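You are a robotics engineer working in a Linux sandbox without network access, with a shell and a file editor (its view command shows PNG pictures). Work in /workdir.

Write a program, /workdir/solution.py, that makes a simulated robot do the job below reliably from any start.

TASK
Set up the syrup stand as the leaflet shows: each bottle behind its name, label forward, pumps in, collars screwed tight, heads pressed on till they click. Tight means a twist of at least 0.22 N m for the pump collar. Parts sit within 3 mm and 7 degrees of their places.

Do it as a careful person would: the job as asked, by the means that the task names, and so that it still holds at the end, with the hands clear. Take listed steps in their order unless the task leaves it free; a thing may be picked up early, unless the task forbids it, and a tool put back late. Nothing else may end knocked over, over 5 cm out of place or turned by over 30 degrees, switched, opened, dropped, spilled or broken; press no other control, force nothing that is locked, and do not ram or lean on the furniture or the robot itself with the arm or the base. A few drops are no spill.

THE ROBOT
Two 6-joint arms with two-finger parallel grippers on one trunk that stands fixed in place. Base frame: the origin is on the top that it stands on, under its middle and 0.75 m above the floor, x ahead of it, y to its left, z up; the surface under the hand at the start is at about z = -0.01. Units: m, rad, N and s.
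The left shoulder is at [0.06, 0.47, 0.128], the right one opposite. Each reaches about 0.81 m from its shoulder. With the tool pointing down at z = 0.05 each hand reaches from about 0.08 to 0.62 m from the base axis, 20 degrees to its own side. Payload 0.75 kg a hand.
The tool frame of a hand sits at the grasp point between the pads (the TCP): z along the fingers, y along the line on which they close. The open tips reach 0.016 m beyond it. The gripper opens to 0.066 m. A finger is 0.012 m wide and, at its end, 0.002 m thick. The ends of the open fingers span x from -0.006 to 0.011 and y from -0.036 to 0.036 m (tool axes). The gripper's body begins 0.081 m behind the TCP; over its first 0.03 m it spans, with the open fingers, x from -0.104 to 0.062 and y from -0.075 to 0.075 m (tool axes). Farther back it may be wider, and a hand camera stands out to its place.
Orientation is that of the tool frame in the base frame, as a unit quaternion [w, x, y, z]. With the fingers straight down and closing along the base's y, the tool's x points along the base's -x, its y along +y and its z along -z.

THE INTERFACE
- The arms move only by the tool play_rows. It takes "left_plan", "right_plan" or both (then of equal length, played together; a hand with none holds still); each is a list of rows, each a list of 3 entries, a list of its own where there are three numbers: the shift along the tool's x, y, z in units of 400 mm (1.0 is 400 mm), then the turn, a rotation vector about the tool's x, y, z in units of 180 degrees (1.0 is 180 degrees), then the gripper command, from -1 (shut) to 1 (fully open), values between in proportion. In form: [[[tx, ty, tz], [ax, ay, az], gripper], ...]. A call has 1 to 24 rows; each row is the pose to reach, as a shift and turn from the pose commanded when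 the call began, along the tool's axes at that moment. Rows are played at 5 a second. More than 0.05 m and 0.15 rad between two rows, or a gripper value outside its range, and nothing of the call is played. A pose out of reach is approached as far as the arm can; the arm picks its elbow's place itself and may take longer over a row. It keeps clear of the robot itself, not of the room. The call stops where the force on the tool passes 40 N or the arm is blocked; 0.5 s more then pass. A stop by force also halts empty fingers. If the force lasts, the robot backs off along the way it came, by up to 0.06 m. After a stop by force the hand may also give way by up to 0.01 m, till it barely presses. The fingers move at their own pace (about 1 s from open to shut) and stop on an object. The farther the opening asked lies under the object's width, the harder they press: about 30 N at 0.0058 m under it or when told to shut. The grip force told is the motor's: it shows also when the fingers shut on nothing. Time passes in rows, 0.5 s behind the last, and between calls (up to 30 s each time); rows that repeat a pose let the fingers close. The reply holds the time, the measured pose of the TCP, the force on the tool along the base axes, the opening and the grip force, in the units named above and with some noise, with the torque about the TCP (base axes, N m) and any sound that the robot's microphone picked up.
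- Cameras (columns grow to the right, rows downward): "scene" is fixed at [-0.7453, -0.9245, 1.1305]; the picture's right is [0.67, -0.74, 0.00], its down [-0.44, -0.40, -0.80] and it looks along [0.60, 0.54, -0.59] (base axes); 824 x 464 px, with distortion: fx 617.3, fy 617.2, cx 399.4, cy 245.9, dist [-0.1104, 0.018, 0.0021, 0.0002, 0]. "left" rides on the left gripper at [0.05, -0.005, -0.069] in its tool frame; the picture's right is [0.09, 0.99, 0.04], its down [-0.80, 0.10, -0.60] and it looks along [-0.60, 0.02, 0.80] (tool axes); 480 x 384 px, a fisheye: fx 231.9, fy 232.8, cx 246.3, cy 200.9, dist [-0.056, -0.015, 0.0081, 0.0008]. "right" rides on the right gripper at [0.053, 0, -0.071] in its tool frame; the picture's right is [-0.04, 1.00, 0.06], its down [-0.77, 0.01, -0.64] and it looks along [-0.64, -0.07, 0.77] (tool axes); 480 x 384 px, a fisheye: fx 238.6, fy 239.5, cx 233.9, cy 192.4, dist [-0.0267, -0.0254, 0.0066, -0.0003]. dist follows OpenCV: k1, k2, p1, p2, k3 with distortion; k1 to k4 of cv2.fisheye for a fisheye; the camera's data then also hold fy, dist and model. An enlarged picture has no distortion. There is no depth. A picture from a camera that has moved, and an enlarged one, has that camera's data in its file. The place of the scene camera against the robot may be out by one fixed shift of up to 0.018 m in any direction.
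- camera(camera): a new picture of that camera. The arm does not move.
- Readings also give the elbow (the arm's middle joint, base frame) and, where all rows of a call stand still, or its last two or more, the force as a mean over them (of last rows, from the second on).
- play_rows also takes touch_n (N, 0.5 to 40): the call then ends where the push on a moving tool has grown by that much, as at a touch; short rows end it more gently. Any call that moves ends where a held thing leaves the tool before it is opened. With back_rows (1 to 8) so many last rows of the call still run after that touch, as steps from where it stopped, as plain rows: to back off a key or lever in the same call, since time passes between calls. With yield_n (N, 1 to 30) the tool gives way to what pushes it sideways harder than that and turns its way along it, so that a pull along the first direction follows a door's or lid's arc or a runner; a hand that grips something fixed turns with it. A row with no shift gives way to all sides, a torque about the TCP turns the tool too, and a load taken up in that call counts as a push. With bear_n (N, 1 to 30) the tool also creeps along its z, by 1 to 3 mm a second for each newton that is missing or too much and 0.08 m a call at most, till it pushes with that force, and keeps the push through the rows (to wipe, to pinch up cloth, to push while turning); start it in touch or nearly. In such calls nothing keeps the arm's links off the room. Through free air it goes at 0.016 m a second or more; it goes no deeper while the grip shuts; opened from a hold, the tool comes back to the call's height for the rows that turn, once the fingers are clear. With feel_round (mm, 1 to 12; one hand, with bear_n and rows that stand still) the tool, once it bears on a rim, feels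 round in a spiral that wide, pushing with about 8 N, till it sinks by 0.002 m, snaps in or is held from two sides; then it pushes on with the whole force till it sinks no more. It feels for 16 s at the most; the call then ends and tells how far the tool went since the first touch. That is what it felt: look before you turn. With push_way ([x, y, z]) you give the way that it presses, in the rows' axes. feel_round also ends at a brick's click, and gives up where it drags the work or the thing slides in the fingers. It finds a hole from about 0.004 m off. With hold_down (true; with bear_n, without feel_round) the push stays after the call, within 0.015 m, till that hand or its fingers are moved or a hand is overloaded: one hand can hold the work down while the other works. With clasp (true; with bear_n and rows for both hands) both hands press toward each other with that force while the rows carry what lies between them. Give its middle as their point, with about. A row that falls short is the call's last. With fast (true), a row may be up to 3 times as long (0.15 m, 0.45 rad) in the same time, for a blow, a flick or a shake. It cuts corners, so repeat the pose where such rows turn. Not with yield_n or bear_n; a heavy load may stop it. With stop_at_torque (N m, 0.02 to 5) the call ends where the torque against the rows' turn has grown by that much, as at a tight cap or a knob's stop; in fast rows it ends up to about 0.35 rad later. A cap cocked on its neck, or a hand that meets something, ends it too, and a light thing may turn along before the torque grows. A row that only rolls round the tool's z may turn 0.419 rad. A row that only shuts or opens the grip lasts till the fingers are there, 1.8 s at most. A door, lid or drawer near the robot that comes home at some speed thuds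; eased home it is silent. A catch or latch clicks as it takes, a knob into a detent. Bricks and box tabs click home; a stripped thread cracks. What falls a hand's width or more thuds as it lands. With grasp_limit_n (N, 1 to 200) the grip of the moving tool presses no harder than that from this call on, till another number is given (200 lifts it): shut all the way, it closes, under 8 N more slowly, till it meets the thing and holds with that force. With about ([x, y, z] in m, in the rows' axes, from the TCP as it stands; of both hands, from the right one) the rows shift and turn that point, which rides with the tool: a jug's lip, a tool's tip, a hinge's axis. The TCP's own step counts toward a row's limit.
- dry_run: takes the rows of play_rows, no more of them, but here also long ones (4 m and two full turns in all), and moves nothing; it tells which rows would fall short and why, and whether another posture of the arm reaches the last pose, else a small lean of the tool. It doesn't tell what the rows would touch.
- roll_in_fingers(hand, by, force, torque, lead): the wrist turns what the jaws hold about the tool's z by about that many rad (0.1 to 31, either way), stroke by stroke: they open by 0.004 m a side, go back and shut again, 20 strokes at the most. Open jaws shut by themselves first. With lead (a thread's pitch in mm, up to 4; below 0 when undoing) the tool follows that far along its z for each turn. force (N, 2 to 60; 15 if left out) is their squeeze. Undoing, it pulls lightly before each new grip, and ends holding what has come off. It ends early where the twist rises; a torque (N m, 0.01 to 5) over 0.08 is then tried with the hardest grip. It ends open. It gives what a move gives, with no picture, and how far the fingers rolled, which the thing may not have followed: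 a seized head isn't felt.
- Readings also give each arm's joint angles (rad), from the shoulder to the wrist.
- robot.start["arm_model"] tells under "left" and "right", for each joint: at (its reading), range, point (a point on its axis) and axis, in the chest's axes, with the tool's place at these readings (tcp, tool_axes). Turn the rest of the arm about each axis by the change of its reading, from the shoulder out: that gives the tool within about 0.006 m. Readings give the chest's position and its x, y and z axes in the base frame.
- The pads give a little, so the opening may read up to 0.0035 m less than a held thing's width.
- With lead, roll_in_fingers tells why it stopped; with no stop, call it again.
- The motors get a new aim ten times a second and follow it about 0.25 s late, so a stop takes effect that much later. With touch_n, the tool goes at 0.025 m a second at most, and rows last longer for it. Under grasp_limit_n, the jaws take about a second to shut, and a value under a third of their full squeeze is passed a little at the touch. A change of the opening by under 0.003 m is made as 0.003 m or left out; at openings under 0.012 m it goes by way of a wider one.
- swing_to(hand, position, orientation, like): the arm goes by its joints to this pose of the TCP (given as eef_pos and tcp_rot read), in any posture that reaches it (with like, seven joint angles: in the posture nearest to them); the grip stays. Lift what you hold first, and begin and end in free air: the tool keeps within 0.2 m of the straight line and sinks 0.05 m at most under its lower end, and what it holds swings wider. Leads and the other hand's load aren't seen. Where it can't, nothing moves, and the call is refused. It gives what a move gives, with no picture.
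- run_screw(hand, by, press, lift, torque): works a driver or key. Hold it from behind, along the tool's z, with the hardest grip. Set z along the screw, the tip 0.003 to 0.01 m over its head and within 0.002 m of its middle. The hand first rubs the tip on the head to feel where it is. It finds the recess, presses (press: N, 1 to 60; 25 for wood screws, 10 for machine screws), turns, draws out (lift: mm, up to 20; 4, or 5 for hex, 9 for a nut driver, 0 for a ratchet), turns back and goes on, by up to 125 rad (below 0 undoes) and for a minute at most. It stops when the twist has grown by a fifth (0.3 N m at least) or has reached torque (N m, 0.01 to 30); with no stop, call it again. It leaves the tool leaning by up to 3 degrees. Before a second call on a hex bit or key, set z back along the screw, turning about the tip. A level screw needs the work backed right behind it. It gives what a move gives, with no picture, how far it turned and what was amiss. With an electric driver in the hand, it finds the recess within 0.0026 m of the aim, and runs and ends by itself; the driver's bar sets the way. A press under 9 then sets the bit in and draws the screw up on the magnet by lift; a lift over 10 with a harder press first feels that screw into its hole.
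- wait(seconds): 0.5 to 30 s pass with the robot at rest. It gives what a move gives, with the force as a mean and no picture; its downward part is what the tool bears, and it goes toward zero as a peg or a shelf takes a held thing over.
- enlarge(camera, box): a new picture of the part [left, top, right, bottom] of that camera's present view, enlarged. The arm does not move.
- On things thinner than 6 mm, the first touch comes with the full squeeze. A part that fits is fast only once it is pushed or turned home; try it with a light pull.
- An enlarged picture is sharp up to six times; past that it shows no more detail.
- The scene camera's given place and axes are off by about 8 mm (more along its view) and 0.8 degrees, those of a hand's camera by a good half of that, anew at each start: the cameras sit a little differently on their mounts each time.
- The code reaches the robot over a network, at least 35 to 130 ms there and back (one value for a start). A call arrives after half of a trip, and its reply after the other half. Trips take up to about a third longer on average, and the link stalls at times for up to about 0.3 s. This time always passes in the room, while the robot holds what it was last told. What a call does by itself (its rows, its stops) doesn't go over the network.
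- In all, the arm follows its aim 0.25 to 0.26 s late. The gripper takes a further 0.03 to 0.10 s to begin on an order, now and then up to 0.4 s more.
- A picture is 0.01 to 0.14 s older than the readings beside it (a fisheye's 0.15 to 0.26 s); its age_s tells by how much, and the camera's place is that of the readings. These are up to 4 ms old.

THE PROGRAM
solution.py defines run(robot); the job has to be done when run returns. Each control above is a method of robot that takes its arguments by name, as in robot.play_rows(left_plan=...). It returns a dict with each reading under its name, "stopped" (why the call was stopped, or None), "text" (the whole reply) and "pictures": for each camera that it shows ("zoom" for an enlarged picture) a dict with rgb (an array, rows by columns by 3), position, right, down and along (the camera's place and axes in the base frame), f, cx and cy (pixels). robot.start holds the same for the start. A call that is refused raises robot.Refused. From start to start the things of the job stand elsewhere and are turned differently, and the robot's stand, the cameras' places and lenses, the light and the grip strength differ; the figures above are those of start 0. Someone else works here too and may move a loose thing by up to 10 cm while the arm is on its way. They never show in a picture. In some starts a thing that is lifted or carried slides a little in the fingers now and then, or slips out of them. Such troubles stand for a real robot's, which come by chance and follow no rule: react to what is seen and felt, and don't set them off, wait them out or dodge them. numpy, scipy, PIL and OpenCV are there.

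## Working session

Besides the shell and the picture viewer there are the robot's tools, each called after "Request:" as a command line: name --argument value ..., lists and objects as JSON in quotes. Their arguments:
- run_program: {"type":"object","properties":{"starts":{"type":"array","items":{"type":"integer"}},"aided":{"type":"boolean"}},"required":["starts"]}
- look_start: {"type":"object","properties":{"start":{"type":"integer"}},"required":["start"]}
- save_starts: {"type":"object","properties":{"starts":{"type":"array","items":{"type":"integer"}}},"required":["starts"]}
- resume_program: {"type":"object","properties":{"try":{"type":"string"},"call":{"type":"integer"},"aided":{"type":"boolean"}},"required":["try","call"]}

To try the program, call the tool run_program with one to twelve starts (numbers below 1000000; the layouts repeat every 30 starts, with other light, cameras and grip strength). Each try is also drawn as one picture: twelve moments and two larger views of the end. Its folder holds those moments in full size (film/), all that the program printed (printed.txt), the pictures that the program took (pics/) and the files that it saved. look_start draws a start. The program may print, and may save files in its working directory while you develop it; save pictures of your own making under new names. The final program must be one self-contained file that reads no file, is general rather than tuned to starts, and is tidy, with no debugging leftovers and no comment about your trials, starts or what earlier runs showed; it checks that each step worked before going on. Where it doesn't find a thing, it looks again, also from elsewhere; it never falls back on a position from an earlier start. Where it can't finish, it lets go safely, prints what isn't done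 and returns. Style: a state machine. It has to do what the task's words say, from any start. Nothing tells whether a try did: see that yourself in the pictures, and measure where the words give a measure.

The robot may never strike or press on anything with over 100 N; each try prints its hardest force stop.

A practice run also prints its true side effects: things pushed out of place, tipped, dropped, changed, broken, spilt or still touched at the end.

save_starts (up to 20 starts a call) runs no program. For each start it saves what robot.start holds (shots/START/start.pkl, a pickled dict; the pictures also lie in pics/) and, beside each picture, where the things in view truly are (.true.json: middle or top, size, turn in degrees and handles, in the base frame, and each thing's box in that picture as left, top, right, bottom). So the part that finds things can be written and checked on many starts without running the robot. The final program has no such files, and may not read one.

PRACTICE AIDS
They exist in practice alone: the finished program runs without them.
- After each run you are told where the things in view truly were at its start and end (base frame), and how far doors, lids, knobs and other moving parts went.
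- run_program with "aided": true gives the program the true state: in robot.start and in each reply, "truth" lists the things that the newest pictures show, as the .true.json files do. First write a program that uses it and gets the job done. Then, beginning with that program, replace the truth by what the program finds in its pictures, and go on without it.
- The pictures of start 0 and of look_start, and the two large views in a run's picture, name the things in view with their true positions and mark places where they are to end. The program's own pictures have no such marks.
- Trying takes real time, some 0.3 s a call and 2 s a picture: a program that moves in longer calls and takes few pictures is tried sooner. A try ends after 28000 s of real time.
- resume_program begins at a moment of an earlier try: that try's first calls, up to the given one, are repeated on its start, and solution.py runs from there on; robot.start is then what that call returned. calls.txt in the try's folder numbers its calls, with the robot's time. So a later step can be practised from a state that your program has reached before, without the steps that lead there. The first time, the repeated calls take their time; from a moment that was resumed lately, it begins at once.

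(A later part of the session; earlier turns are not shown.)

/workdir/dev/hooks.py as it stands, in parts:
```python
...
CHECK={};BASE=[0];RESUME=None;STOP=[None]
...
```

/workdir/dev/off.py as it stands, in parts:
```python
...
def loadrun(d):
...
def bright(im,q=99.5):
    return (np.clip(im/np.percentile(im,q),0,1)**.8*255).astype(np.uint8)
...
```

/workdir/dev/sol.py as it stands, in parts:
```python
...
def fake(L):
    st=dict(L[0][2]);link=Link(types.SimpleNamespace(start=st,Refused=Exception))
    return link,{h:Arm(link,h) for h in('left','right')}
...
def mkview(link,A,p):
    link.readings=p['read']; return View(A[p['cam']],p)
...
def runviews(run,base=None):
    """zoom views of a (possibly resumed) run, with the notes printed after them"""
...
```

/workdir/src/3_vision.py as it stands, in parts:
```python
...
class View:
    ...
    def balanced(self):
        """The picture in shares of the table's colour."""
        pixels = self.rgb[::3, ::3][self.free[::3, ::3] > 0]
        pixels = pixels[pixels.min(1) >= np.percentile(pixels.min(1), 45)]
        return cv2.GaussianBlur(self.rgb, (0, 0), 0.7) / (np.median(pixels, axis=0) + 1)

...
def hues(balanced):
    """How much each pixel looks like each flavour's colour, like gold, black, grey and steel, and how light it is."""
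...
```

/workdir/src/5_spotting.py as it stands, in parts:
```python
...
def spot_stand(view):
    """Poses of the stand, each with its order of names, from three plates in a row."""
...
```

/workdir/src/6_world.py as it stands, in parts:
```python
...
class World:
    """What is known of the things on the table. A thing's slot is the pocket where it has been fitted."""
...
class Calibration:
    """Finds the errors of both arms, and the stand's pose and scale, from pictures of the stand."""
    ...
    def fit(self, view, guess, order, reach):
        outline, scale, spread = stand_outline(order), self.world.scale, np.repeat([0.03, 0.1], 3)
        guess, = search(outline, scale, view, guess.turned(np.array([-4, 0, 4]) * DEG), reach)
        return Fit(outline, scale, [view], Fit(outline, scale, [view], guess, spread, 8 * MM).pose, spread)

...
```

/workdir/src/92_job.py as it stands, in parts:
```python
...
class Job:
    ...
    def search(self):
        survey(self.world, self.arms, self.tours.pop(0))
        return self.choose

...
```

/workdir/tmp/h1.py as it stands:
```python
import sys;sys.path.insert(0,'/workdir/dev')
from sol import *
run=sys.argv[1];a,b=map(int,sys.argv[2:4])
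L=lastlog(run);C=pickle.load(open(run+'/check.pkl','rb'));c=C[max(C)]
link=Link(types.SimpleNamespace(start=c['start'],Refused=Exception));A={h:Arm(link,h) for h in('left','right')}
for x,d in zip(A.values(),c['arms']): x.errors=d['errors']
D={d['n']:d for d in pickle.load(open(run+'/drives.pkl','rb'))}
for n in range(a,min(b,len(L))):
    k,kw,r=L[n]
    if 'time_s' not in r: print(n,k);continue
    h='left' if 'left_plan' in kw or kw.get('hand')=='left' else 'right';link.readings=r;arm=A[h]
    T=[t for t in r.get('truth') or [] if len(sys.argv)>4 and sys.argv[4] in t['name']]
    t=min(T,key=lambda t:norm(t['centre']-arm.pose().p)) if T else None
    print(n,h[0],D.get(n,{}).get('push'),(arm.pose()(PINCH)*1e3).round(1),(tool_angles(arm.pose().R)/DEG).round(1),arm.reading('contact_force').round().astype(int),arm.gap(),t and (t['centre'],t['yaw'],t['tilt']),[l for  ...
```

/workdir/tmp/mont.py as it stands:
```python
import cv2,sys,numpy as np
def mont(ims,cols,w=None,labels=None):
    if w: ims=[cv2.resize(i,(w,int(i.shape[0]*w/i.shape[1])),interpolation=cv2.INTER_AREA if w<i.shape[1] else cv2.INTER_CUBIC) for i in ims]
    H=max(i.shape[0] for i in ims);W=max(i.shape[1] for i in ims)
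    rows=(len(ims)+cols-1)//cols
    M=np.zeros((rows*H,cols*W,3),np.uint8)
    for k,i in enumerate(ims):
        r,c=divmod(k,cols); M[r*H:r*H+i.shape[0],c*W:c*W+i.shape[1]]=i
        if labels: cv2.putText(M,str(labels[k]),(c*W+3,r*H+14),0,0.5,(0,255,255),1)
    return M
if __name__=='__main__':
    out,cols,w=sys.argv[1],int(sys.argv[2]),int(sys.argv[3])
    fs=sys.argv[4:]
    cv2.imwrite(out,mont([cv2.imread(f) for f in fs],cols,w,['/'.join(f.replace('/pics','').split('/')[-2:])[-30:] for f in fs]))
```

Request:
run_program --starts '[30,31,32,33]' --aided true

```text
start 30: the program ran to its end; ended at 152 s after 114 calls; force stops 0; side effects: none; picture: runs/028_start30/film.png
truly, at the start (base frame, m): vanilla syrup bottle middle [0.169, 0.133, 0.046], turned -138.0 degrees; syrup pump middle [0.334, -0.319, 0.071], turned -47.0 degrees; cherry syrup bottle middle [0.423, 0.297, 0.046], turned 12.0 degrees; syrup pump middle [0.376, -0.348, 0.071], turned 18.0 degrees; mint syrup bottle middle [0.455, 0.148, 0.046], turned -90.0 degrees; syrup pump middle [0.417, -0.377, 0.071], turned -29.0 degrees; pump collar middle [0.313, 0.175, -0.002], turned -119.0 degrees; pump head middle [0.271, -0.2, 0.0], turned 152.0 degrees; pump collar middle [0.248, 0.109, -0.002], turned -18.0 degrees; pump head middle [0.188, -0.111, 0.0], turned -100.0 degrees; pump collar middle [0.236, 0.015, -0.002], turned -126.0 degrees; pump head middle [0.152, -0.163, 0.0], turned -98.0 degrees; syrup stand middle [0.357, -0.042, 0.005], turned -102.0 degrees; syrup stand leaflet middle [0.562, -0.066, 0.123], turned -100.0 degrees; pump holder middle [0.376, -0.348, 0.046], turned -35.0 degrees; wooden hopper lid middle [0.377, 0.405, 0.0], turned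 -111.0 degrees
truly, at the end (base frame, m): vanilla syrup bottle middle [0.169, 0.133, 0.046], turned -138.0 degrees; cherry syrup bottle middle [0.423, 0.297, 0.046], turned 12.0 degrees; syrup pump middle [0.376, -0.348, 0.071], turned 18.0 degrees; mint syrup bottle middle [0.455, 0.148, 0.046], turned -90.0 degrees; syrup pump middle [0.417, -0.377, 0.071], turned -29.0 degrees; pump collar middle [0.313, 0.175, -0.002], turned -119.0 degrees; pump head middle [0.271, -0.2, 0.0], turned 152.0 degrees; pump collar middle [0.248, 0.109, -0.002], turned -18.0 degrees; pump head middle [0.188, -0.111, 0.0], turned -100.0 degrees; pump collar middle [0.236, 0.015, -0.002], turned -126.0 degrees; pump head middle [0.152, -0.163, 0.0], turned -98.0 degrees; pump holder middle [0.376, -0.348, 0.046], turned -35.0 degrees; copper grounds spout middle [0.296, 0.534, 0.009], turned -136.0 degrees; timer knob middle [0.34, 0.481, -0.001], turned -116.0 degrees; wooden hopper lid middle [0.377, 0.405, 0.0], turned -111.0 degrees; rubber bellows middle [0.427, 0.486, 0.008], turned -136.0 degrees
16 the stand was not found
32 the stand was not found
48 the stand was not found
64 the stand was not found
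80 the stand was not found
96 the stand was not found
Not done: the bottle of place 1 (the stand was not found).
Not done: the bottle of place 2 (the stand was not found).
Not done: the bottle of place 3 (the stand was not found).
Not done: the pump of place 1 (the stand was not found).
Not done: the pump of place 2 (the stand was not found).
Not done: the pump of place 3 (the stand was not found).
Not done: the collar of place 1 (the stand was not found).
Not done: the collar of place 2 (the stand was not found).
Not done: the collar of place 3 (the stand was not found).
Not done: the head of place 1 (the stand was not found).
Not done: the head of place 2 (the stand was not found).
Not done: the head of place 3 (the stand was not found).

start 31: the program ran to its end; ended at 1258 s after 764 calls; force stops 7, the hardest at 46 N; side effects: none; picture: runs/028_start31/film.png
truly, at the start (base frame, m): vanilla syrup bottle middle [0.311, 0.113, 0.054], turned -125.0 degrees; syrup pump middle [0.183, -0.366, 0.08], turned 107.0 degrees; cherry syrup bottle middle [0.107, 0.127, 0.054], turned 119.0 degrees; syrup pump middle [0.235, -0.358, 0.08], turned 149.0 degrees; mint syrup bottle middle [0.389, 0.192, 0.054], turned -117.0 degrees; syrup pump middle [0.288, -0.35, 0.08], turned 98.0 degrees; pump collar middle [0.224, 0.085, 0.003], turned -89.0 degrees; pump head middle [0.175, -0.166, 0.005], turned -80.0 degrees; pump collar middle [0.15, -0.015, 0.003], turned 95.0 degrees; pump head middle [0.274, -0.252, 0.005], turned -96.0 degrees; pump collar middle [0.215, -0.107, 0.003], turned 165.0 degrees; pump head middle [0.093, -0.098, 0.005], turned -66.0 degrees; syrup stand middle [0.325, -0.084, 0.011], turned -96.0 degrees; pump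 holder middle [0.235, -0.358, 0.053], turned 8.0 degrees; syrup stand leaflet middle [0.527, -0.099, 0.128], turned -95.0 degrees; wooden hopper lid middle [0.305, 0.35, 0.005], turned -91.0 degrees
truly, at the end (base frame, m): vanilla syrup bottle middle [0.342, -0.007, 0.063], turned -96.0 degrees; syrup pump middle [0.324, -0.164, 0.091], turned -1.0 degrees; cherry syrup bottle middle [0.333, -0.085, 0.063], turned -98.0 degrees; syrup pump middle [0.333, -0.085, 0.091], turned 42.0 degrees; mint syrup bottle middle [0.325, -0.164, 0.063], turned -97.0 degrees; syrup pump middle [0.342, -0.006, 0.091], turned -16.0 degrees; pump collar middle [0.325, -0.164, 0.119], turned 61.0 degrees; pump head middle [0.175, -0.166, 0.005], turned -80.0 degrees; pump collar middle [0.342, -0.007, 0.119], turned -113.0 degrees; pump head middle [0.274, -0.252, 0.005], turned -96.0 degrees; pump collar middle [0.333, -0.085, 0.119], turned -44.0 degrees; pump head middle [0.327, -0.005, 0.168], turned -95.0 degrees; pump holder middle [0.235, -0.358, 0.053], turned 8.0 degrees; copper grounds spout middle [0.255, 0.511, 0.016], turned -106.0 degrees; timer knob middle [0.25, 0.439, 0.005], turned -72.0 degrees; rubber bellows middle [0.329, 0.486, 0.012], turned -89.0 degrees
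632 the right arm was stopped: stopped in row 2 (right hand): the force on the tool passed its limit at 40 N (the readings are from after the stop); the commanded pose is now the measured one
655 the right arm was stopped: stopped in row 2 (right hand): the force on the tool passed its limit at 40 N (the readings are from after the stop); the commanded pose is now the measured one
679 the right arm was stopped: stopped in row 2 (right hand): the force on the tool passed its limit at 42 N (the readings are from after the stop); the commanded pose is now the measured one
700 the right arm was stopped: stopped in row 2 (right hand): the force on the tool passed its limit at 43 N (the readings are from after the stop); the commanded pose is now the measured one
721 the right arm was stopped: stopped in row 2 (right hand): the force on the tool passed its limit at 43 N (the readings are from after the stop); the commanded pose is now the measured one
742 the right arm was stopped: stopped in row 2 (right hand): the force on the tool passed its limit at 43 N (the readings are from after the stop); the commanded pose is now the measured one
Not done: the head of place 1 (the right arm was stopped: stopped in row 2 (right hand): the force on the tool passed its limit at 46 N (the readings are from after the stop); the commanded pose is now the measured one).
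Not done: the head of place 2 (the right arm was stopped: stopped in row 2 (right hand): the force on the tool passed its limit at 46 N (the readings are from after the stop); the commanded pose is now the measured one).
Not done: the head of place 3 (the right arm was stopped: stopped in row 2 (right hand): the force on the tool passed its limit at 46 N (the readings are from after the stop); the commanded pose is now the measured one).

start 32: the program ran to its end; ended at 1815 s after 1124 calls; force stops 6, the hardest at 43 N; side effects: none; picture: runs/028_start32/film.png
truly, at the start (base frame, m): vanilla syrup bottle middle [0.142, 0.277, 0.05], turned 160.0 degrees; syrup pump middle [0.243, -0.247, 0.076], turned 25.0 degrees; cherry syrup bottle middle [0.375, 0.115, 0.05], turned -119.0 degrees; syrup pump middle [0.292, -0.267, 0.076], turned 0.0 degrees; mint syrup bottle middle [0.082, 0.083, 0.05], turned -101.0 degrees; syrup pump middle [0.341, -0.287, 0.076], turned 36.0 degrees; pump collar middle [0.247, 0.125, 0.0], turned -93.0 degrees; pump head middle [0.19, -0.029, 0.002], turned 3.0 degrees; pump collar middle [0.203, 0.033, 0.0], turned -92.0 degrees; pump head middle [0.174, -0.174, 0.002], turned -82.0 degrees; pump collar middle [0.161, -0.111, 0.0], turned -142.0 degrees; pump head middle [0.035, -0.121, 0.002], turned -135.0 degrees; pump holder middle [0.292, -0.267, 0.049], turned -22.0 degrees; syrup stand middle [0.298, -0.052, 0.007], turned -94.0 degrees; syrup stand leaflet middle [0.52, -0.068, 0.124], turned -94.0 degrees; wooden hopper lid middle [0.227, 0.379, 0.001], turned -73.0 degrees
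truly, at the end (base frame, m): vanilla syrup bottle middle [0.313, 0.026, 0.06], turned -94.0 degrees; syrup pump middle [0.306, -0.053, 0.087], turned 131.0 degrees; cherry syrup bottle middle [0.307, -0.053, 0.06], turned -96.0 degrees; syrup pump middle [0.313, 0.026, 0.087], turned 169.0 degrees; mint syrup bottle middle [0.3, -0.131, 0.06], turned -96.0 degrees; syrup pump middle [0.3, -0.131, 0.087], turned -39.0 degrees; pump collar middle [0.3, -0.131, 0.115], turned -127.0 degrees; pump head middle [0.413, 0.09, 0.0], turned 105.0 degrees; pump collar middle [0.307, -0.053, 0.115], turned -134.0 degrees; pump head middle [0.174, -0.174, 0.002], turned -82.0 degrees; pump collar middle [0.313, 0.026, 0.115], turned -123.0 degrees; pump head middle [0.295, 0.027, 0.158], turned -92.0 degrees; wooden hopper lid middle [0.227, 0.379, 0.001], turned -73.0 degrees; rubber bellows middle [0.28, 0.525, 0.009], turned -72.0 degrees; timer knob middle [0.195, 0.473, 0.0], turned -70.0 degrees; bean hopper middle [0.367, 0.498, 0.017], turned -92.0 degrees
194 the bottle doesn't go down in its pocket
209 the bottle doesn't go down in its pocket
402 the vanilla bottle doesn't go in
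829 the head doesn't click
1018 the right arm was stopped: stopped in row 2 (right hand): the force on the tool passed its limit at 42 N (the readings are from after the stop); the commanded pose is now the measured one
1040 the right arm was stopped: stopped in row 2 (right hand): the force on the tool passed its limit at 41 N (the readings are from after the stop); the commanded pose is now the measured one
1060 the right arm was stopped: stopped in row 2 (right hand): the force on the tool passed its limit at 41 N (the readings are from after the stop); the commanded pose is now the measured one
1083 the right arm was stopped: stopped in row 2 (right hand): the force on the tool passed its limit at 43 N (the readings are from after the stop); the commanded pose is now the measured one
1103 the right arm was stopped: stopped in row 2 (right hand): the force on the tool passed its limit at 40 N (the readings are from after the stop); the commanded pose is now the measured one
Not done: the head of place 1 (the right arm was stopped: stopped in row 2 (right hand): the force on the tool passed its limit at 42 N (the readings are from after the stop); the commanded pose is now the measured one).
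Not done: the head of place 2 (the right arm was stopped: stopped in row 2 (right hand): the force on the tool passed its limit at 42 N (the readings are from after the stop); the commanded pose is now the measured one).
Not done: the head of place 3 (the right arm was stopped: stopped in row 2 (right hand): the force on the tool passed its limit at 42 N (the readings are from after the stop); the commanded pose is now the measured one).

start 33: the program ran to its end; ended at 704 s after 393 calls; force stops 0; side effects: sy pump0 is still touched; picture: runs/028_start33/film.png
truly, at the start (base frame, m): vanilla syrup bottle middle [0.29, 0.27, 0.053], turned -102.0 degrees; syrup pump middle [0.278, -0.299, 0.079], turned -62.0 degrees; cherry syrup bottle middle [0.173, 0.076, 0.053], turned -65.0 degrees; syrup pump middle [0.33, -0.314, 0.079], turned 72.0 degrees; mint syrup bottle middle [0.435, 0.22, 0.053], turned 38.0 degrees; syrup pump middle [0.382, -0.329, 0.079], turned -140.0 degrees; pump collar middle [0.278, 0.193, 0.001], turned -98.0 degrees; pump head middle [0.215, -0.071, 0.003], turned -138.0 degrees; pump collar middle [0.279, 0.103, 0.001], turned -103.0 degrees; pump head middle [0.325, -0.194, 0.003], turned -54.0 degrees; pump collar middle [0.271, 0.035, 0.001], turned -91.0 degrees; pump head middle [0.186, -0.19, 0.003], turned -119.0 degrees; syrup stand middle [0.392, -0.023, 0.009], turned -98.0 degrees; pump holder middle [0.33, -0.314, 0.052], turned -16.0 degrees; wooden hopper lid middle [0.332, 0.394, 0.003], turned -43.0 degrees; syrup stand leaflet middle [0.566, -0.135, 0.125], turned -96.0 degrees
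truly, at the end (base frame, m): vanilla syrup bottle middle [0.411, 0.057, 0.063], turned -98.0 degrees; syrup pump middle [0.203, -0.441, 0.227], turned -101.0 degrees; cherry syrup bottle middle [0.402, -0.025, 0.063], turned -97.0 degrees; syrup pump middle [0.389, -0.103, 0.091], turned -7.0 degrees; mint syrup bottle middle [0.389, -0.104, 0.063], turned -97.0 degrees; syrup pump middle [0.402, -0.025, 0.091], turned -99.0 degrees; pump collar middle [0.278, 0.193, 0.001], turned -98.0 degrees; pump head middle [0.215, -0.071, 0.003], turned -138.0 degrees; pump collar middle [0.279, 0.103, 0.001], turned -103.0 degrees; pump head middle [0.325, -0.194, 0.003], turned -54.0 degrees; pump collar middle [0.271, 0.035, 0.001], turned -91.0 degrees; pump head middle [0.186, -0.19, 0.003], turned -119.0 degrees; pump holder middle [0.33, -0.314, 0.052], turned -17.0 degrees; timer knob middle [0.212, 0.438, 0.002], turned -136.0 degrees; wooden hopper lid middle [0.332, 0.394, 0.003], turned -43.0 degrees; rubber bellows middle [0.284, 0.529, 0.009], turned -89.0 degrees
316 the vanilla bottle is not where it was
328 the vanilla bottle is not where it was
341 the vanilla bottle is not where it was
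353 the vanilla bottle is not where it was
365 the vanilla bottle is not where it was
378 the vanilla bottle is not where it was
Not done: the pump of place 1 (the vanilla bottle is not where it was).
Not done: the collar of place 1 (the vanilla bottle is not where it was).
Not done: the collar of place 2 (the vanilla bottle is not where it was).
Not done: the collar of place 3 (the vanilla bottle is not where it was).
Not done: the head of place 1 (the vanilla bottle is not where it was).
Not done: the head of place 2 (the vanilla bottle is not where it was).
Not done: the head of place 3 (the vanilla bottle is not where it was).
```

```bash
cd /workdir && ls runs/028_start30/pics | head -12 | tr '\n' ' '; python3 tmp/mont.py tmp/a.png 3 480 $(ls runs/028_start30/pics/*left.png | sort -V | sed -n 2,4p); grep -n -E "PRESS" runs/028_start31/out.txt | head -2; awk '/TAKE .* head/{f=1} f' runs/028_start31/out.txt | head -16 | ./sq 200;  python3 tmp/h1.py runs/028_start31 598 633 head | ./sq 130
```

```text
000_left.json 000_left.png 000_right.json 000_right.png 000_scene.json 000_scene.png 007_left.json 007_left.png 010_left.json 010_left.png 012_left.json 012_left.png 186:[616] PRESS 616  42 1087.2
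190:[637] PRESS 637  42 1111.2
[591] TAKE 591 head 0 .71 right [39. 20. .] 9
[595] measure head True .92 67 d [-.1 -.5 -1.2 -. -.1 .2] at [106.3 -91.4 -3.9] -65.7 ([.093, -.098, .005], -66.0, 0, [-.005, .016])
[601] hold head [(1.0), (1.0), (1.0)] d [-.2 .2 -.9 . .5 .2] gap .0232 33.0 at [106.3 -92.8 14.3] -65.9 .6 ([.093, -.1, .023], -66.0, 0, [.013, .033])
[601] PLACE 601 41 1065.0
[604] measure pump True .8 82 d [-.1 .6 .5 -. -.3 .] at [341. -5.3 21.8] -110.9 ([.341, -.008, .091], -17.0, 0, [.018, .164])
[606] hold head [(.88), (.88), (.88)] d [-. . .1 -.1 -.2 .] gap .023 32.7 at [340.3 -4.7 179.8] -96.4 .3 ([.326, -.005, .188], -97.0, 0, [.178, .199])
[613] lower 5 left .1 [-.4 .1 -.1 -.5 .4 -.] [3. 6. 10.] ([.326, -.006, .171], -96.0, 1, [.16, .182])
[616] PRESS 616 42 1087.2
[624] lower 5 left 6.5 [1.8 -1.5 -6.5 -1.3 .6 -.5] [2. 6. 10.] 
[631] TEXT play_rows stopped in row 2 (right hand): the force on the tool passed its limit at 40 N (the readings are from after the stop); the commanded pose is now the measured one ['stopped in row 2
[632] RECOVER 632 the right arm was stopped: stopped in row 2 (right hand): the force on the tool passed its limit at 40 N (the readings are from after the stop); the commanded pose is now the measure
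[637] PRESS 637 42 1111.2
[646] lower 6 left 6.4 [-.4 -.8 -6.4 -1.5 .8 -.4] [-2. -3. 11.] 
[654] TEXT play_rows stopped in row 2 (right hand): the force on the tool passed its limit at 40 N (the readings are from after the stop); the commanded pose is now the measured one ['stopped in row 2
[655] RECOVER 655 the right arm was stopped: stopped in row 2 (right hand): the force on the tool passed its limit at 40 N (the readings are from after the stop); the commanded pose is now the measure
[660] PRESS 660 42 1136.7
598 r .0 [105.8 -91.5 7.6] [39.5 19.9 -.] [0 0 2] .0426 ([.093, -.098, .005], -66.0, 0) 
599 r None [106.9 -91.7 7.] [39.2 20.1 -.2] [1 0 4] .0232 ([.093, -.098, .005], -66.0, 0) 
600 r .0 [106.7 -92.8 24.5] [39.4 20. -.3] [1 1 -4] .0232 ([.093, -.099, .023], -66.0, 0) 
601 enlarge
602 r None [338.8 -5.6 225.9] [10.3 21. .1] [-4 -9 -5] .0232 ([.325, -.006, .223], -95.0, 1) 
603 r .0 [355.9 -4.3 196.9] [8.8 20.7 -.3] [6 11 3] .0232 ([.342, -.004, .195], -97.0, 0) 
604 enlarge
605 r .0 [340.4 -5. 190.1] [8.8 20.5 .1] [5 10 3] .023 ([.326, -.005, .188], -97.0, 0) 
606 enlarge
607 r .0 [339.4 -5.5 182.2] [9.2 20.3 -.1] [4 11 3] .023 ([.325, -.006, .18], -96.0, 0) 
608 r .0 [339.9 -5. 182.3] [9.3 20.5 .] [0 1 0] .023 ([.326, -.005, .18], -96.0, 0) 
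609 r .0 [339.6 -5.6 180.3] [9.3 20.3 -.2] [4 9 3] .023 ([.326, -.006, .178], -96.0, 0) 
610 r .0 [340.4 -5.6 176.9] [9.2 20.4 -.2] [5 10 2] .023 ([.326, -.006, .175], -96.0, 1) 
611 r .0 [340.5 -5.8 175.8] [9.2 20.5 -.] [4 9 5] .0232 ([.326, -.006, .173], -96.0, 1) 
612 r .0 [340.4 -5.8 175.1] [9. 20.8 .2] [2 8 6] .0232 ([.326, -.006, .173], -96.0, 1) 
613 r 5.0 [340.4 -5.7 173.5] [9.1 20.8 .3] [3 6 10] .0232 ([.326, -.006, .171], -96.0, 1) 
614 r .0 [340.4 -5.7 173.4] [9.1 20.8 .3] [2 4 1] .0232 ([.326, -.006, .171], -96.0, 1) 
615 r None [340.9 -5.7 172.3] [9.2 20.9 .3] [3 6 2] .0432 ([.326, -.006, .171], -96.0, 1) 
616 r .0 [340. -5.7 206.2] [9.3 21.1 .8] [-4 -9 -4] .0432 ([.326, -.006, .171], -96.0, 1) 
617 r .0 [338.8 -6.1 204.6] [9.3 21. .5] [4 10 4] .0432 ([.326, -.006, .171], -96.0, 1) 
618 r None [338.8 -6.3 203.1] [9.3 21.2 .6] [5 9 2] .0 ([.326, -.006, .171], -96.0, 1) 
619 r .0 [338.6 -6.5 197.6] [9. 21.1 .7] [4 9 3] .0 ([.326, -.006, .171], -96.0, 1) 
620 r .0 [338.4 -6.1 192.1] [9. 21. .7] [5 10 4] .0 ([.326, -.006, .171], -96.0, 1) 
621 r .0 [338.1 -5.8 189.4] [9.2 21.1 .8] [4 7 2] .0 ([.326, -.006, .171], -96.0, 2) 
622 r .0 [338.1 -5.6 189.4] [9.4 21.5 1.1] [4 9 3] .0 ([.326, -.006, .171], -96.0, 2) 
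623 r 2.0 [337.7 -5.2 188.9] [9.4 21.6 1.6] [3 7 7] .0 ([.326, -.006, .17], -96.0, 4) 
624 r 4.0 [336.3 -4.5 188.] [9.5 21.9 2.] [2 6 10] .0 ([.326, -.005, .169], -96.0, 9) 
625 r 8 [335.9 -4.3 187.8] [9.7 21.9 2.] [1 3 11] .0 ([.325, -.005, .168], -96.0, 10) 
626 r 11 [335.3 -4.7 187.2] [9.9 21.9 1.9] [-1 0 10] .0 ([.325, -.006, .167], -96.0, 12) 
627 r 14 [334.7 -4.2 186.9] [9.9 21.9 2.] [0 3 17] .0 ([.325, -.006, .166], -96.0, 15) 
628 r 17 [334. -4.5 186.4] [10.1 22. 2.2] [1 3 23] .0 ([.325, -.006, .166], -96.0, 16) 
629 r 20 [334.1 -4.4 186.3] [10.2 22.3 2.4] [0 3 28] .0 ([.325, -.006, .166], -96.0, 16) 
630 r 23 [334.2 -4.3 186.3] [10.2 22.5 2.6] [0 4 34] .0 ([.325, -.005, .166], -96.0, 16) 
631 r None [333.4 -3.4 187.] [10.3 22.9 3.] [0 0 0] .0002 ([.325, -.004, .167], -95.0, 14) ['stopped in row 2 (right hand): the fo
632 r 26 [333.2 -4.3 187.6] [10.3 22.9 2.8] [-2 -5 -2] .0 ([.325, -.006, .167], -95.0, 14) 
```

View /workdir/tmp/a.png

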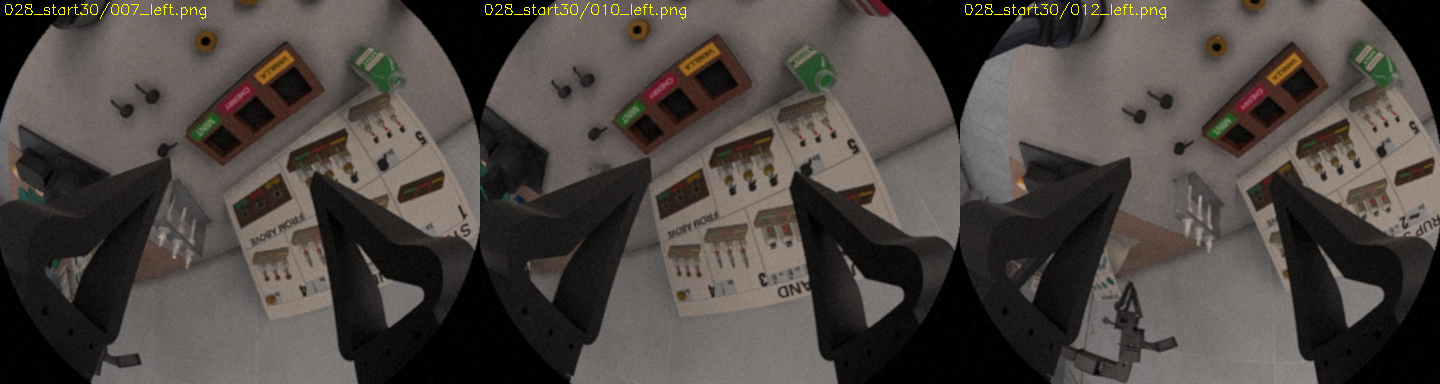

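```bash
cd /workdir && cat > tmp/s30.py <<'E'
import sys;sys.path.insert(0,'/workdir/dev')
from sol import *
L,P=loadrun('runs/028_start30');link,A=fake(L)
w=World();C=Calibration(w,list(A.values()))
for p in [p for p in P if p['n']>0][:4]:
    v=mkview(link,A,p);G=list(spot_stand(v));print(p['n'],len(G))
    for g,o in G:
        f=C.fit(v,g,o,.012);print(o,g.p,f.match,f.support)
    b=v.balanced()
    if p['n']<8:
        for n,(x,y) in dict(v=(283,57),c=(228,108),m=(195,132),w=(250,112)).items(): print(n,v.rgb[y,x],b[y,x],{k:round(float(h[y,x]),2) for k,h in hues(b).items()})
E
python3 tmp/s30.py; grep -n -v -E "twist|label" runs/028_start32/out.txt | awk -F'[][]' '$2>140 && $2<260' | cut -d: -f2- | ./sq 170
```

```text
6 0
v [115.  71.  16.] [1.06 0.71 0.2 ] {'vanilla': 0.87, 'cherry': 0.0, 'mint': 0.0, 'gold': 1.0, 'black': 0.0, 'grey': 0.0, 'steel': 0.0, 'light': 1.06}
c [130.  57.  73.] [1.13 0.52 0.69] {'vanilla': 0.0, 'cherry': 1.0, 'mint': 0.0, 'gold': 0.0, 'black': 0.0, 'grey': 0.0, 'steel': 0.0, 'light': 1.13}
m [42. 88. 41.] [0.38 0.82 0.4 ] {'vanilla': 0.0, 'cherry': 0.0, 'mint': 1.0, 'gold': 1.0, 'black': 0.0, 'grey': 0.0, 'steel': 0.59, 'light': 0.82}
w [15. 14. 12.] [0.14 0.14 0.13] {'vanilla': 0.0, 'cherry': 0.0, 'mint': 0.0, 'gold': 0.0, 'black': 1.0, 'grey': 0.0, 'steel': 0.0, 'light': 0.14}
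8 0
10 0
12 0
[142] measure pump True .78 113 d [2.3 -.2 1.7 .2 -.1 -.] at [238.7 -245.1 5.6] -21.0 ([.243, -.247, .076], 25.0, 0, [.003, .149])
[143] measure pump True .91 131 d [1.8 -.4 1.8 .2 -.2 -.] at [287.8 -264.4 5.7] -21.0 ([.292, -.267, .076], .0, 0, [.003, .149])
[144] measure pump True .92 140 d [1.2 -.7 1.7 .1 -.2 -.] at [336.8 -283.8 5.6] -21.0 ([.341, -.287, .076], 36.0, 0, [.003, .149])
[144] TAKE 144 mint bottle 2 .49 right [170. 25. .] 176
[147] measure mint bottle True .78 56 d [.9 1.8 -1.8 .1 -.1 -.2] at [77. 85.3 -7.7] -100.6 ([.082, .083, .05], -101.0, 0, [-.009, .109])
[153] hold mint bottle [(1.0), (1.0), (1.0)] d [-1. -.3 -1.9 -. .6 .1] gap .0497 32.8 at [77.3 84.7 8.9] -100.3 .5 ([.082, .083, .066], -101.0, 0, [.008, .125])
[153] PLACE 153 20 285.0
[155] hold mint bottle [(.98), (.98), (1.0)] d [.7 -.2 -.4 .1 -.4 -.1] gap .0497 33.4 at [298.2 -129. 37.5] -93.6 .2 ([.302, -.132, .095], -94.0, 0, [.036, .153])
[156] measure stand True .99 194 d [.1 1. -.1 -. . .1] at [292.6 -48.5 24.1] -93.7 ([.298, -.052, .007], -94.0, 0, [-.009, .022])
[160] lower 3 left .5 [-.1 . -.5 .5 -. -.1] [. 1. -2.] ([.3, -.131, .075], -94.0, 1, [.016, .133])
[167] lower 7 left 10.8 [-.1 -.2 -10.8 .2 -.7 .1] [1. -1. 13.] ([.301, -.131, .06], -94.0, 1, [.001, .119])
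[170] CHECK 170 20 309.6
[171] measure mint bottle True .92 60 d [.2 -.7 .1 . -.1 -.] at [296.7 -128.3 3.] -93.7 ([.3, -.131, .06], -94.0, 0, [.001, .118])
[171] ACCEPT mint bottle 2 [.3 -.5 .8 .1 -.1 -.1] ([.3, -.131, .06], -94.0, 0, [.001, .118])
[171] TAKE 171 vanilla bottle 0 1.02 left [160. 15. -.] -94
[176] measure vanilla bottle True .94 67 d [-8.4 -4.9 3.9 -.3 .2 -.2] at [134.5 276.3 -6.3] 159.7 ([.142, .277, .05], 160.0, 0, [-.009, .109])
[182] hold vanilla bottle [(.27), (.38), (.29)] d [. . . . . .] gap .0499 33.0 at [133.3 274.3 13.3] 159.4 .6 ([.141, .275, .05], 159.0, 0, [-.009, .109])
[182] PLACE 182 21 336.4
[185] hold vanilla bottle [(.36), (.33), (.47)] d [1.1 -. 4.1 .2 -.2 -.1] gap .0497 32.8 at [305.6 28.6 33.5] -93.7 .7 ([.311, .028, .075], -94.0, 0, [.016, .134])
[186] measure stand True .88 45 d [.2 -1.6 .4 .1 -.3 .1] at [292.8 -50.1 24.4] -93.5 ([.298, -.052, .007], -94.0, 0, [-.009, .022])
[191] lower 3 left .8 [.2 -.5 -.8 .3 .2 -.1] [. -. 3.] ([.311, .027, .06], -94.0, 0, [.001, .119])
[194] lower 3 left 25.5 [. -. -25.5 .7 .1 -.2] [1. . 12.] ([.311, .027, .06], -94.0, 0, [.001, .118])
[194] RECOVER 194 the bottle doesn't go down in its pocket 21 353.5
[195] PLACE 195 21 354.9
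[197] hold vanilla bottle [(.44), (.4), (.32)] d [-.3 .1 -.8 .1 .4 -.] gap .0497 32.9 at [306.5 30.1 38.5] -93.4 .5 ([.312, .028, .079], -94.0, 1, [.02, .138])
[198] measure stand True .96 48 d [-. .1 -.2 -. . .] at [292.8 -50. 24.2] -93.5 ([.298, -.052, .007], -94.0, 0, [-.009, .022])
[206] lower 6 left 1.4 [.1 -.2 -1.4 .1 -.1 -.1] [. -. 8.] ([.312, .027, .06], -94.0, 0, [.001, .118])
[209] lower 3 left 26.4 [-. .2 -26.4 .5 .1 -.1] [. 1. 13.] ([.312, .027, .06], -94.0, 0, [.001, .118])
[209] RECOVER 209 the bottle doesn't go down in its pocket 21 370.5
[210] PLACE 210 21 371.9
[212] hold vanilla bottle [(.42), (.49), (.4)] d [.1 -. -. .1 .3 -.] gap .0497 33.0 at [306.5 30. 38.7] -93.4 .5 ([.312, .028, .079], -94.0, 1, [.021, .138])
[213] measure stand True .94 48 d [-.1 -. -.1 . . .] at [292.7 -50. 24.2] -93.5 ([.298, -.052, .007], -94.0, 0, [-.009, .022])
[220] lower 6 left 1.7 [.2 .2 -1.7 .2 -.1 -.] [-1. 2. 2.] ([.311, .026, .06], -94.0, 0, [.001, .118])
[222] hold vanilla bottle [(.46), .5, (.45)] d [-.9 . -3.3 .1 -.2 -.] gap .0497 33.2 at [307.1 26.4 32.3] -93.6 .4 ([.312, .025, .07], -94.0, 0, [.011, .128])
[229] lower 5 left 5.3 [.3 .4 -5.3 .2 -. -.2] [. 1. 12.] ([.311, .026, .06], -94.0, 0, [.001, .119])
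[236] lower 5 left 5.0 [-.5 -.4 -5. .5 -. -.3] [1. 1. 12.] ([.312, .026, .06], -94.0, 0, [.001, .118])
[243] lower 5 left 5.1 [1.4 .4 -5.1 .5 . .1] [. -1. 10.] ([.311, .027, .06], -94.0, 0, [.001, .118])
[251] lower 5 left 5.1 [-.2 -.6 -5.1 .4 .3 -.1] [1. -. 12.] ([.31, .027, .06], -94.0, 1, [.001, .119])
[253] hold vanilla bottle [(.46), (.4), (.46)] d [-.6 . -.9 .1 .4 -.] gap .0497 32.7 at [305.8 28.2 28.9] -93.4 .6 ([.311, .027, .065], -94.0, 1, [.006, .124])
[259] lower 4 left 6.0 [1.2 .4 -6. .7 .1 -.3] [. -. 11.] ([.311, .026, .06], -93.0, 1, [.001, .119])
```

```bash
cd /workdir && grep -v -E "twist|label" runs/028_start32/out.txt | awk -F'[][]' '$2>780 && $2<835' | ./sq 170; python3 tmp/h1.py runs/028_start32 800 820 head | ./sq 130; grep -v -E "twist|label" runs/028_start33/out.txt | awk -F'[][]' '$2>170 && $2<330' | grep -E "TAKE|measure .*bottle|RECOV"| ./sq 150; cat > tmp/v.py <<'E'
"""v.py RUN n n ... : montage of zoom views"""
import sys;sys.path.insert(0,'/workdir/dev')
from sol import *
ims=[]
for a in sys.argv[1:]:
    if not a.isdigit(): V,c=runviews('runs/'+a);continue
    v=V[int(a)];im=cv2.resize(bright(v.rgb),(360,360),interpolation=cv2.INTER_AREA);cv2.putText(im,a,(4,16),0,.55,(255,255,0),2);ims.append(im)
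while len(ims)>4 and len(ims)%4: ims.append(0*ims[0])
cv2.imwrite('tmp/a.png',np.vstack([np.hstack(ims[i:i+4]) for i in range(0,len(ims),4)])[...,::-1])
E
python3 tmp/v.py 028_start32 153 182 185 028_start33 316
```

```text
[783] measure pump True .84 88 d [-.1 .1 .2 .1 -.1 -.] at [295.3 -128.7 16.8] -94.2 ([.3, -.131, .087], -39.0, 0, [.014, .16])
[783] gauge_collar -.3 ([.3, -.131, .115], -128.0, 0, [.107, .123])
[784] ACCEPT collar 2 [. -.2 -.3 -. . 93.7] ([.3, -.131, .115], -128.0, 0, [.107, .123])
[784] TAKE 784 head 0 1.02 left [63. 10. .] -34
[790] measure head True .86 64 d [-.9 -3.9 5.4 -.2 . -.] at [183.5 -14.9 -6.2] 2.9 ([.19, -.029, .002], 3.0, 0, [-.009, .012])
[799] hold head [(1.0), (1.0), (1.0)] d [-1.2 -. .1 -. .2 .1] gap .023 33.0 at [184.7 -17.2 12.1] 2.8 .9 ([.191, -.031, .02], 3.0, 0, [.01, .03])
[799] PLACE 799 45 1289.9
[802] measure pump True .94 90 d [.5 .4 1.2 -.2 -.3 -.] at [306. 28.2 18.] 146.9 ([.311, .026, .087], 167.0, 0, [.014, .16])
[804] hold head [(.8), (.82), (.88)] d [-.4 -. -1.9 -.2 -1.3 -.8] gap .023 32.7 at [306.4 28.1 178.6] -93.1 1.4 ([.297, .027, .187], -93.0, 2, [.175, .198])
[808] lower 2 left .4 [-.4 .5 -.4 1. .6 -.1] [1. -2. 6.] ([.297, .027, .168], -94.0, 1, [.157, .179])
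[811] PRESS 811 46 1310.0
[821] lower 7 left 4.9 [2.4 2.2 -4.9 1.6 .6 .2] [-2. . 10.] 
[828] TEXT play_rows None ['heard: thud']
[829] RECOVER 829 the head doesn't click 47 1332.9
800 l None [294.2 9. 200.6] [-9.5 9.8 -.2] [4 -11 3] .023 ([.287, .002, .198], -70.0, 0) 
801 l .0 [315.9 19.2 209.6] [-33.7 9.8 -.] [2 -6 1] .023 ([.308, .017, .209], -93.0, 1) 
802 enlarge
803 l .0 [305.1 29. 187.6] [-33.8 10.3 .1] [5 -9 2] .023 ([.297, .027, .187], -93.0, 2) 
804 enlarge
805 l .0 [303.4 29.2 175.5] [-34.2 9.6 -.6] [4 -8 2] .023 ([.296, .027, .175], -94.0, 1) 
806 l .0 [304.7 28.8 178.2] [-34.6 9.9 -.7] [-2 3 1] .023 ([.297, .027, .177], -94.0, 1) 
807 l .0 [305.2 29.4 172.7] [-34.3 9.8 -.5] [0 0 1] .023 ([.297, .028, .172], -94.0, 1) 
808 l .0 [305. 28.8 168.5] [-34.3 9.9 -.6] [1 -2 6] .023 ([.297, .027, .168], -94.0, 1) 
809 l .0 [304.9 29.3 169.1] [-34.2 9.7 -.6] [-3 5 -4] .023 ([.297, .027, .168], -94.0, 1) 
810 l None [305.6 27.9 169.4] [-34.2 10.1 -.8] [2 -5 1] .043 ([.297, .027, .168], -94.0, 1) 
811 l .0 [305.2 29. 201.4] [-34. 10.2 -.9] [-3 7 -4] .043 ([.297, .027, .168], -94.0, 1) 
812 l .0 [304.9 29. 201.7] [-34.1 10.2 -.9] [2 -5 3] .043 ([.297, .027, .168], -94.0, 1) 
813 l None [305.4 29.2 201.7] [-34.2 10.3 -.7] [2 -3 3] .0 ([.297, .027, .168], -94.0, 1) 
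814 l .0 [305.3 29.2 194.7] [-34.2 10.1 -.7] [4 -8 3] .0 ([.297, .027, .168], -94.0, 1) 
815 l .0 [305. 29.3 190.5] [-33.7 9.9 -.7] [4 -8 3] .0 ([.297, .027, .168], -94.0, 1) 
816 l .0 [304.9 29.5 186.6] [-33.8 9.8 -.7] [4 -8 3] .0 ([.297, .027, .168], -94.0, 1) 
817 l .0 [304.9 29.1 186.4] [-33.9 10.2 -.9] [3 -7 5] .0 ([.297, .027, .168], -94.0, 1) 
818 l 2.0 [303.9 28.1 184.5] [-34.1 10.5 -.9] [2 -7 7] .0 ([.299, .026, .165], -93.0, 14) 
819 l .0 [303. 28.2 184.2] [-34.2 10.8 -1.4] [2 -7 7] .0 ([.298, .026, .164], -93.0, 15) 
[185] measure mint bottle True .7 37 d [1.3 2.3 -1.4 -.4 -. -.2] at [393.5 -101.6 3.3] -97.1 ([.389, -.104, .063], -97.0, 0, [.003, .123])
[185] TAKE 185 cherry bottle 1 .3 left [-64. 25. .] -98
[187] measure cherry bottle True .83 49 d [-.4 -.4 .2 -.2 .1 -.2] at [175.6 77.7 -6.5] -64.4 ([.173, .076, .053], -65.0, 0, [-.007, .113])
[211] measure cherry bottle True .78 45 d [.7 . .3 -.1 .2 .] at [404.6 -22.5 3.2] -97.0 ([.401, -.025, .063], -97.0, 0, [.003, .123])
[211] TAKE 211 vanilla bottle 0 1.02 left [-102. 15. .] -98
[213] measure vanilla bottle True .84 61 d [-.9 -.4 -.5 -.2 .1 -.4] at [291.8 271.9 -8.] -101.9 ([.29, .27, .053], -102.0, 0, [-.007, .113])
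[238] measure vanilla bottle True .78 57 d [1.1 .4 .8 -.7 -.2 .1] at [414.4 58.3 3.2] -97.5 ([.411, .057, .063], -98.0, 0, [.003, .123])
[238] TAKE 238 pump 1 .27 right [-18. 30. .] 23
[250] measure cherry bottle True .85 72 d [. .2 .1 .6 -.4 -.2] at [405. -22.1 3.3] -96.9 ([.401, -.025, .063], -97.0, 0, [.003, .123])
[270] TAKE 270 pump 2 .31 right [177. 20. -.] 98
[285] measure mint bottle True .88 84 d [-1.1 .4 .4 .9 .1 .] at [393. -101.1 3.5] -96.7 ([.389, -.104, .063], -97.0, 0, [.003, .123])
[304] TAKE 304 pump 0 .16 right [72. 58. -.] 23
[316] measure vanilla bottle False .0 0 d [-8. -2.3 . .7 .2 -4.] at [406.4 56. 3.2] -101.5 ([.411, .057, .063], -98.0, 0, [.003, .123])
[316] RECOVER 316 the vanilla bottle is not where it was 29 530.7
[323] measure vanilla bottle True .9 78 d [-.2 3. .3 .7 -.1 .7] at [414.3 61. 3.6] -97.1 ([.411, .057, .063], -98.0, 0, [.003, .123])
[328] measure vanilla bottle False .0 0 d [-8. -2.3 . . -. -4.] at [406.3 58.7 3.6] -101.1 ([.411, .057, .063], -98.0, 0, [.003, .123])
[328] RECOVER 328 the vanilla bottle is not where it was 31 557.4
```

View /workdir/tmp/a.png

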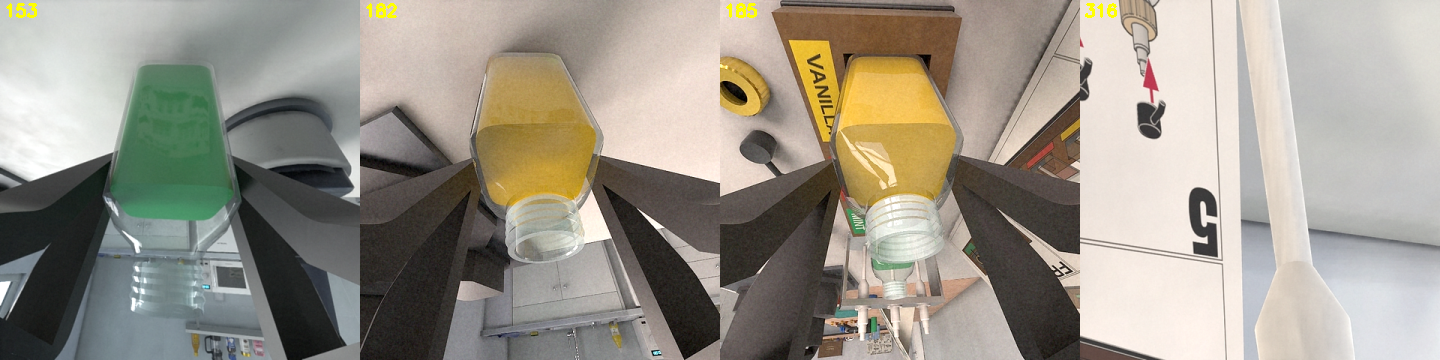

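```bash
cd /workdir && nproc && cat > tmp/zb.py <<'E'
import sys,re,collections,numpy as np
np.set_printoptions(precision=1,suppress=True,linewidth=200)
for run in sys.argv[1:]:
    R=collections.defaultdict(list);state=''
    for l in open(run+'/out.txt'):
        m=re.match(r'\[(\d+)\] (TAKE \d+ (?:\w+ )?(bottle|pump|collar|head) .* (left|right)|PLACE|SCREW|CHECK|SEARCH|RECOVER|PRESS)',l)
        if m:
            state=m[2].split()[0]
            if m[3]: kind,arm=m[3],m[4][0]
        m=re.search(r'plan_stroke (\w)',l)
        if m: arm=m[1]
        m=re.match(r'\[\d+\] (measure|hold) (?:\w+ )?(bottle|pump|collar|head|stand) (True )?.* at \[([^\]]*)\].*\(\[([^\]]*)\], \S+ \S+ \[([^\]]*)\]\)',l)
        if m and state not in('','SEARCH','RECOVER') and (m[3] or m[1]=='hold'):
            z=float(m[4].split()[2]);ft=np.array(eval(m[6]))*1e3
            R[(kind,state,m[1],m[2])].append(arm+'%.1f'%(z-ft[1 if m[2]=='stand' else 0]))
    print(run)
    for k,v in R.items(): print(' ',*k,*v[:14])
E
python3 tmp/zb.py runs/028_start3[123]
```

```text
2
runs/028_start31
  bottle TAKE measure bottle l2.5 l3.7 l2.3 r2.8
  bottle TAKE hold bottle l2.5 l3.5 l2.3 r3.4
  bottle PLACE hold bottle l0.7 l2.9 l2.2 r2.3
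  bottle PLACE measure stand l2.6 l3.2 r3.2
  bottle CHECK measure bottle l2.5 l3.9 r3.7
  pump TAKE measure pump r3.9 r3.6 r3.3
  pump TAKE hold pump r3.2 r3.5 r2.8
  pump PLACE hold pump r3.5 r3.6 r3.0
  pump PLACE measure bottle r3.6 r3.3 r3.8
  pump CHECK measure pump r4.9 r5.4 r4.8
  collar TAKE measure collar l4.5 r3.5 r3.9
  collar TAKE hold collar l3.9 r3.9 r3.6
  collar PLACE measure pump l4.4 r4.9 r5.0
  collar PLACE hold collar l5.3 r5.7 r5.3
  collar SCREW measure pump r4.3 r3.8 r3.8 r3.3 r3.5 r3.2 r3.2 r4.2 r4.0 r3.9 r3.8 r4.5 r3.9 r3.6
  head TAKE measure head r1.1
  head TAKE hold head r1.3
  head PLACE measure pump r3.8
  head PLACE hold head r1.8
runs/028_start32
  bottle TAKE measure bottle r1.3 l2.7 l2.2
  bottle TAKE hold bottle r0.9 l22.3 l2.2
  bottle PLACE hold bottle r1.5 l17.5 l18.5 l17.7 l21.3 l22.9 l23.0 l22.5 l22.7 l21.9 l18.3 l5.6 l9.0 l2.2
  bottle PLACE measure stand r2.1 l2.4 l2.2 l2.2 l2.5 l2.2
  bottle CHECK measure bottle r2.0 l1.4 l2.3
  pump TAKE measure pump r2.6 r2.4 r2.1
  pump TAKE hold pump r114.7 r2.3 r1.9
  pump PLACE hold pump r2.5 r2.4 r2.7
  pump PLACE measure bottle r2.4 r2.5 r2.1
  pump CHECK measure pump r3.1 r3.1 r4.1
  collar TAKE measure collar l3.6 l4.2 r3.9
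  collar TAKE hold collar l4.0 l4.0 r3.5
  collar PLACE measure pump l3.8 l2.9 r3.6
  collar PLACE hold collar l4.3 l5.7 r4.3
  collar SCREW measure pump l3.1 l2.6 l2.7 l2.8 r3.3 r2.9 r3.0 r2.7 r2.8 r2.7 r2.6 r2.8
  head TAKE measure head l2.8 r1.5
  head TAKE hold head l2.1 r1.6
  head PLACE measure pump l4.0 r3.5
  head PLACE hold head l3.6 r2.4
runs/028_start33
  bottle TAKE measure bottle l-0.1 l0.5 l-1.0
  bottle TAKE hold bottle l0.6 l-0.1 l-0.5
  bottle PLACE hold bottle l1.7 l-0.2 l0.1
  bottle PLACE measure stand l1.8 l1.3 l1.2
  bottle CHECK measure bottle l0.3 l0.2 l0.2
  pump TAKE measure pump r1.0 r0.7 r0.3
  pump TAKE hold pump r113.4 r113.9 r0.6
  pump PLACE hold pump r1.2 r1.4 r2.2 r1.7 r1.9 r1.6 r1.9 r1.8 r1.0
  pump PLACE measure bottle r0.3 r0.5
  pump CHECK measure pump r2.4 r2.5
```

Request:
save_starts --starts '[40,41,42,43,44,45,46,47,48,49,50,51,52,53,54,55,56,57,58,59]'

```text
shots/40: start.pkl, pics/000_scene.true.json, pics/000_right.true.json, pics/000_left.true.json
shots/41: start.pkl, pics/000_scene.true.json, pics/000_right.true.json, pics/000_left.true.json
shots/42: start.pkl, pics/000_scene.true.json, pics/000_right.true.json, pics/000_left.true.json
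shots/43: start.pkl, pics/000_scene.true.json, pics/000_right.true.json, pics/000_left.true.json
shots/44: start.pkl, pics/000_scene.true.json, pics/000_right.true.json, pics/000_left.true.json
shots/45: start.pkl, pics/000_scene.true.json, pics/000_right.true.json, pics/000_left.true.json
shots/46: start.pkl, pics/000_scene.true.json, pics/000_right.true.json, pics/000_left.true.json
shots/47: start.pkl, pics/000_scene.true.json, pics/000_right.true.json, pics/000_left.true.json
shots/48: start.pkl, pics/000_scene.true.json, pics/000_right.true.json, pics/000_left.true.json
shots/49: start.pkl, pics/000_scene.true.json, pics/000_right.true.json, pics/000_left.true.json
shots/50: start.pkl, pics/000_scene.true.json, pics/000_right.true.json, pics/000_left.true.json
shots/51: start.pkl, pics/000_scene.true.json, pics/000_right.true.json, pics/000_left.true.json
shots/52: start.pkl, pics/000_scene.true.json, pics/000_right.true.json, pics/000_left.true.json
shots/53: start.pkl, pics/000_scene.true.json, pics/000_right.true.json, pics/000_left.true.json
shots/54: start.pkl, pics/000_scene.true.json, pics/000_right.true.json, pics/000_left.true.json
shots/55: start.pkl, pics/000_scene.true.json, pics/000_right.true.json, pics/000_left.true.json
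shots/56: start.pkl, pics/000_scene.true.json, pics/000_right.true.json, pics/000_left.true.json
shots/57: start.pkl, pics/000_scene.true.json, pics/000_right.true.json, pics/000_left.true.json
shots/58: start.pkl, pics/000_scene.true.json, pics/000_right.true.json, pics/000_left.true.json
shots/59: start.pkl, pics/000_scene.true.json, pics/000_right.true.json, pics/000_left.true.json
```

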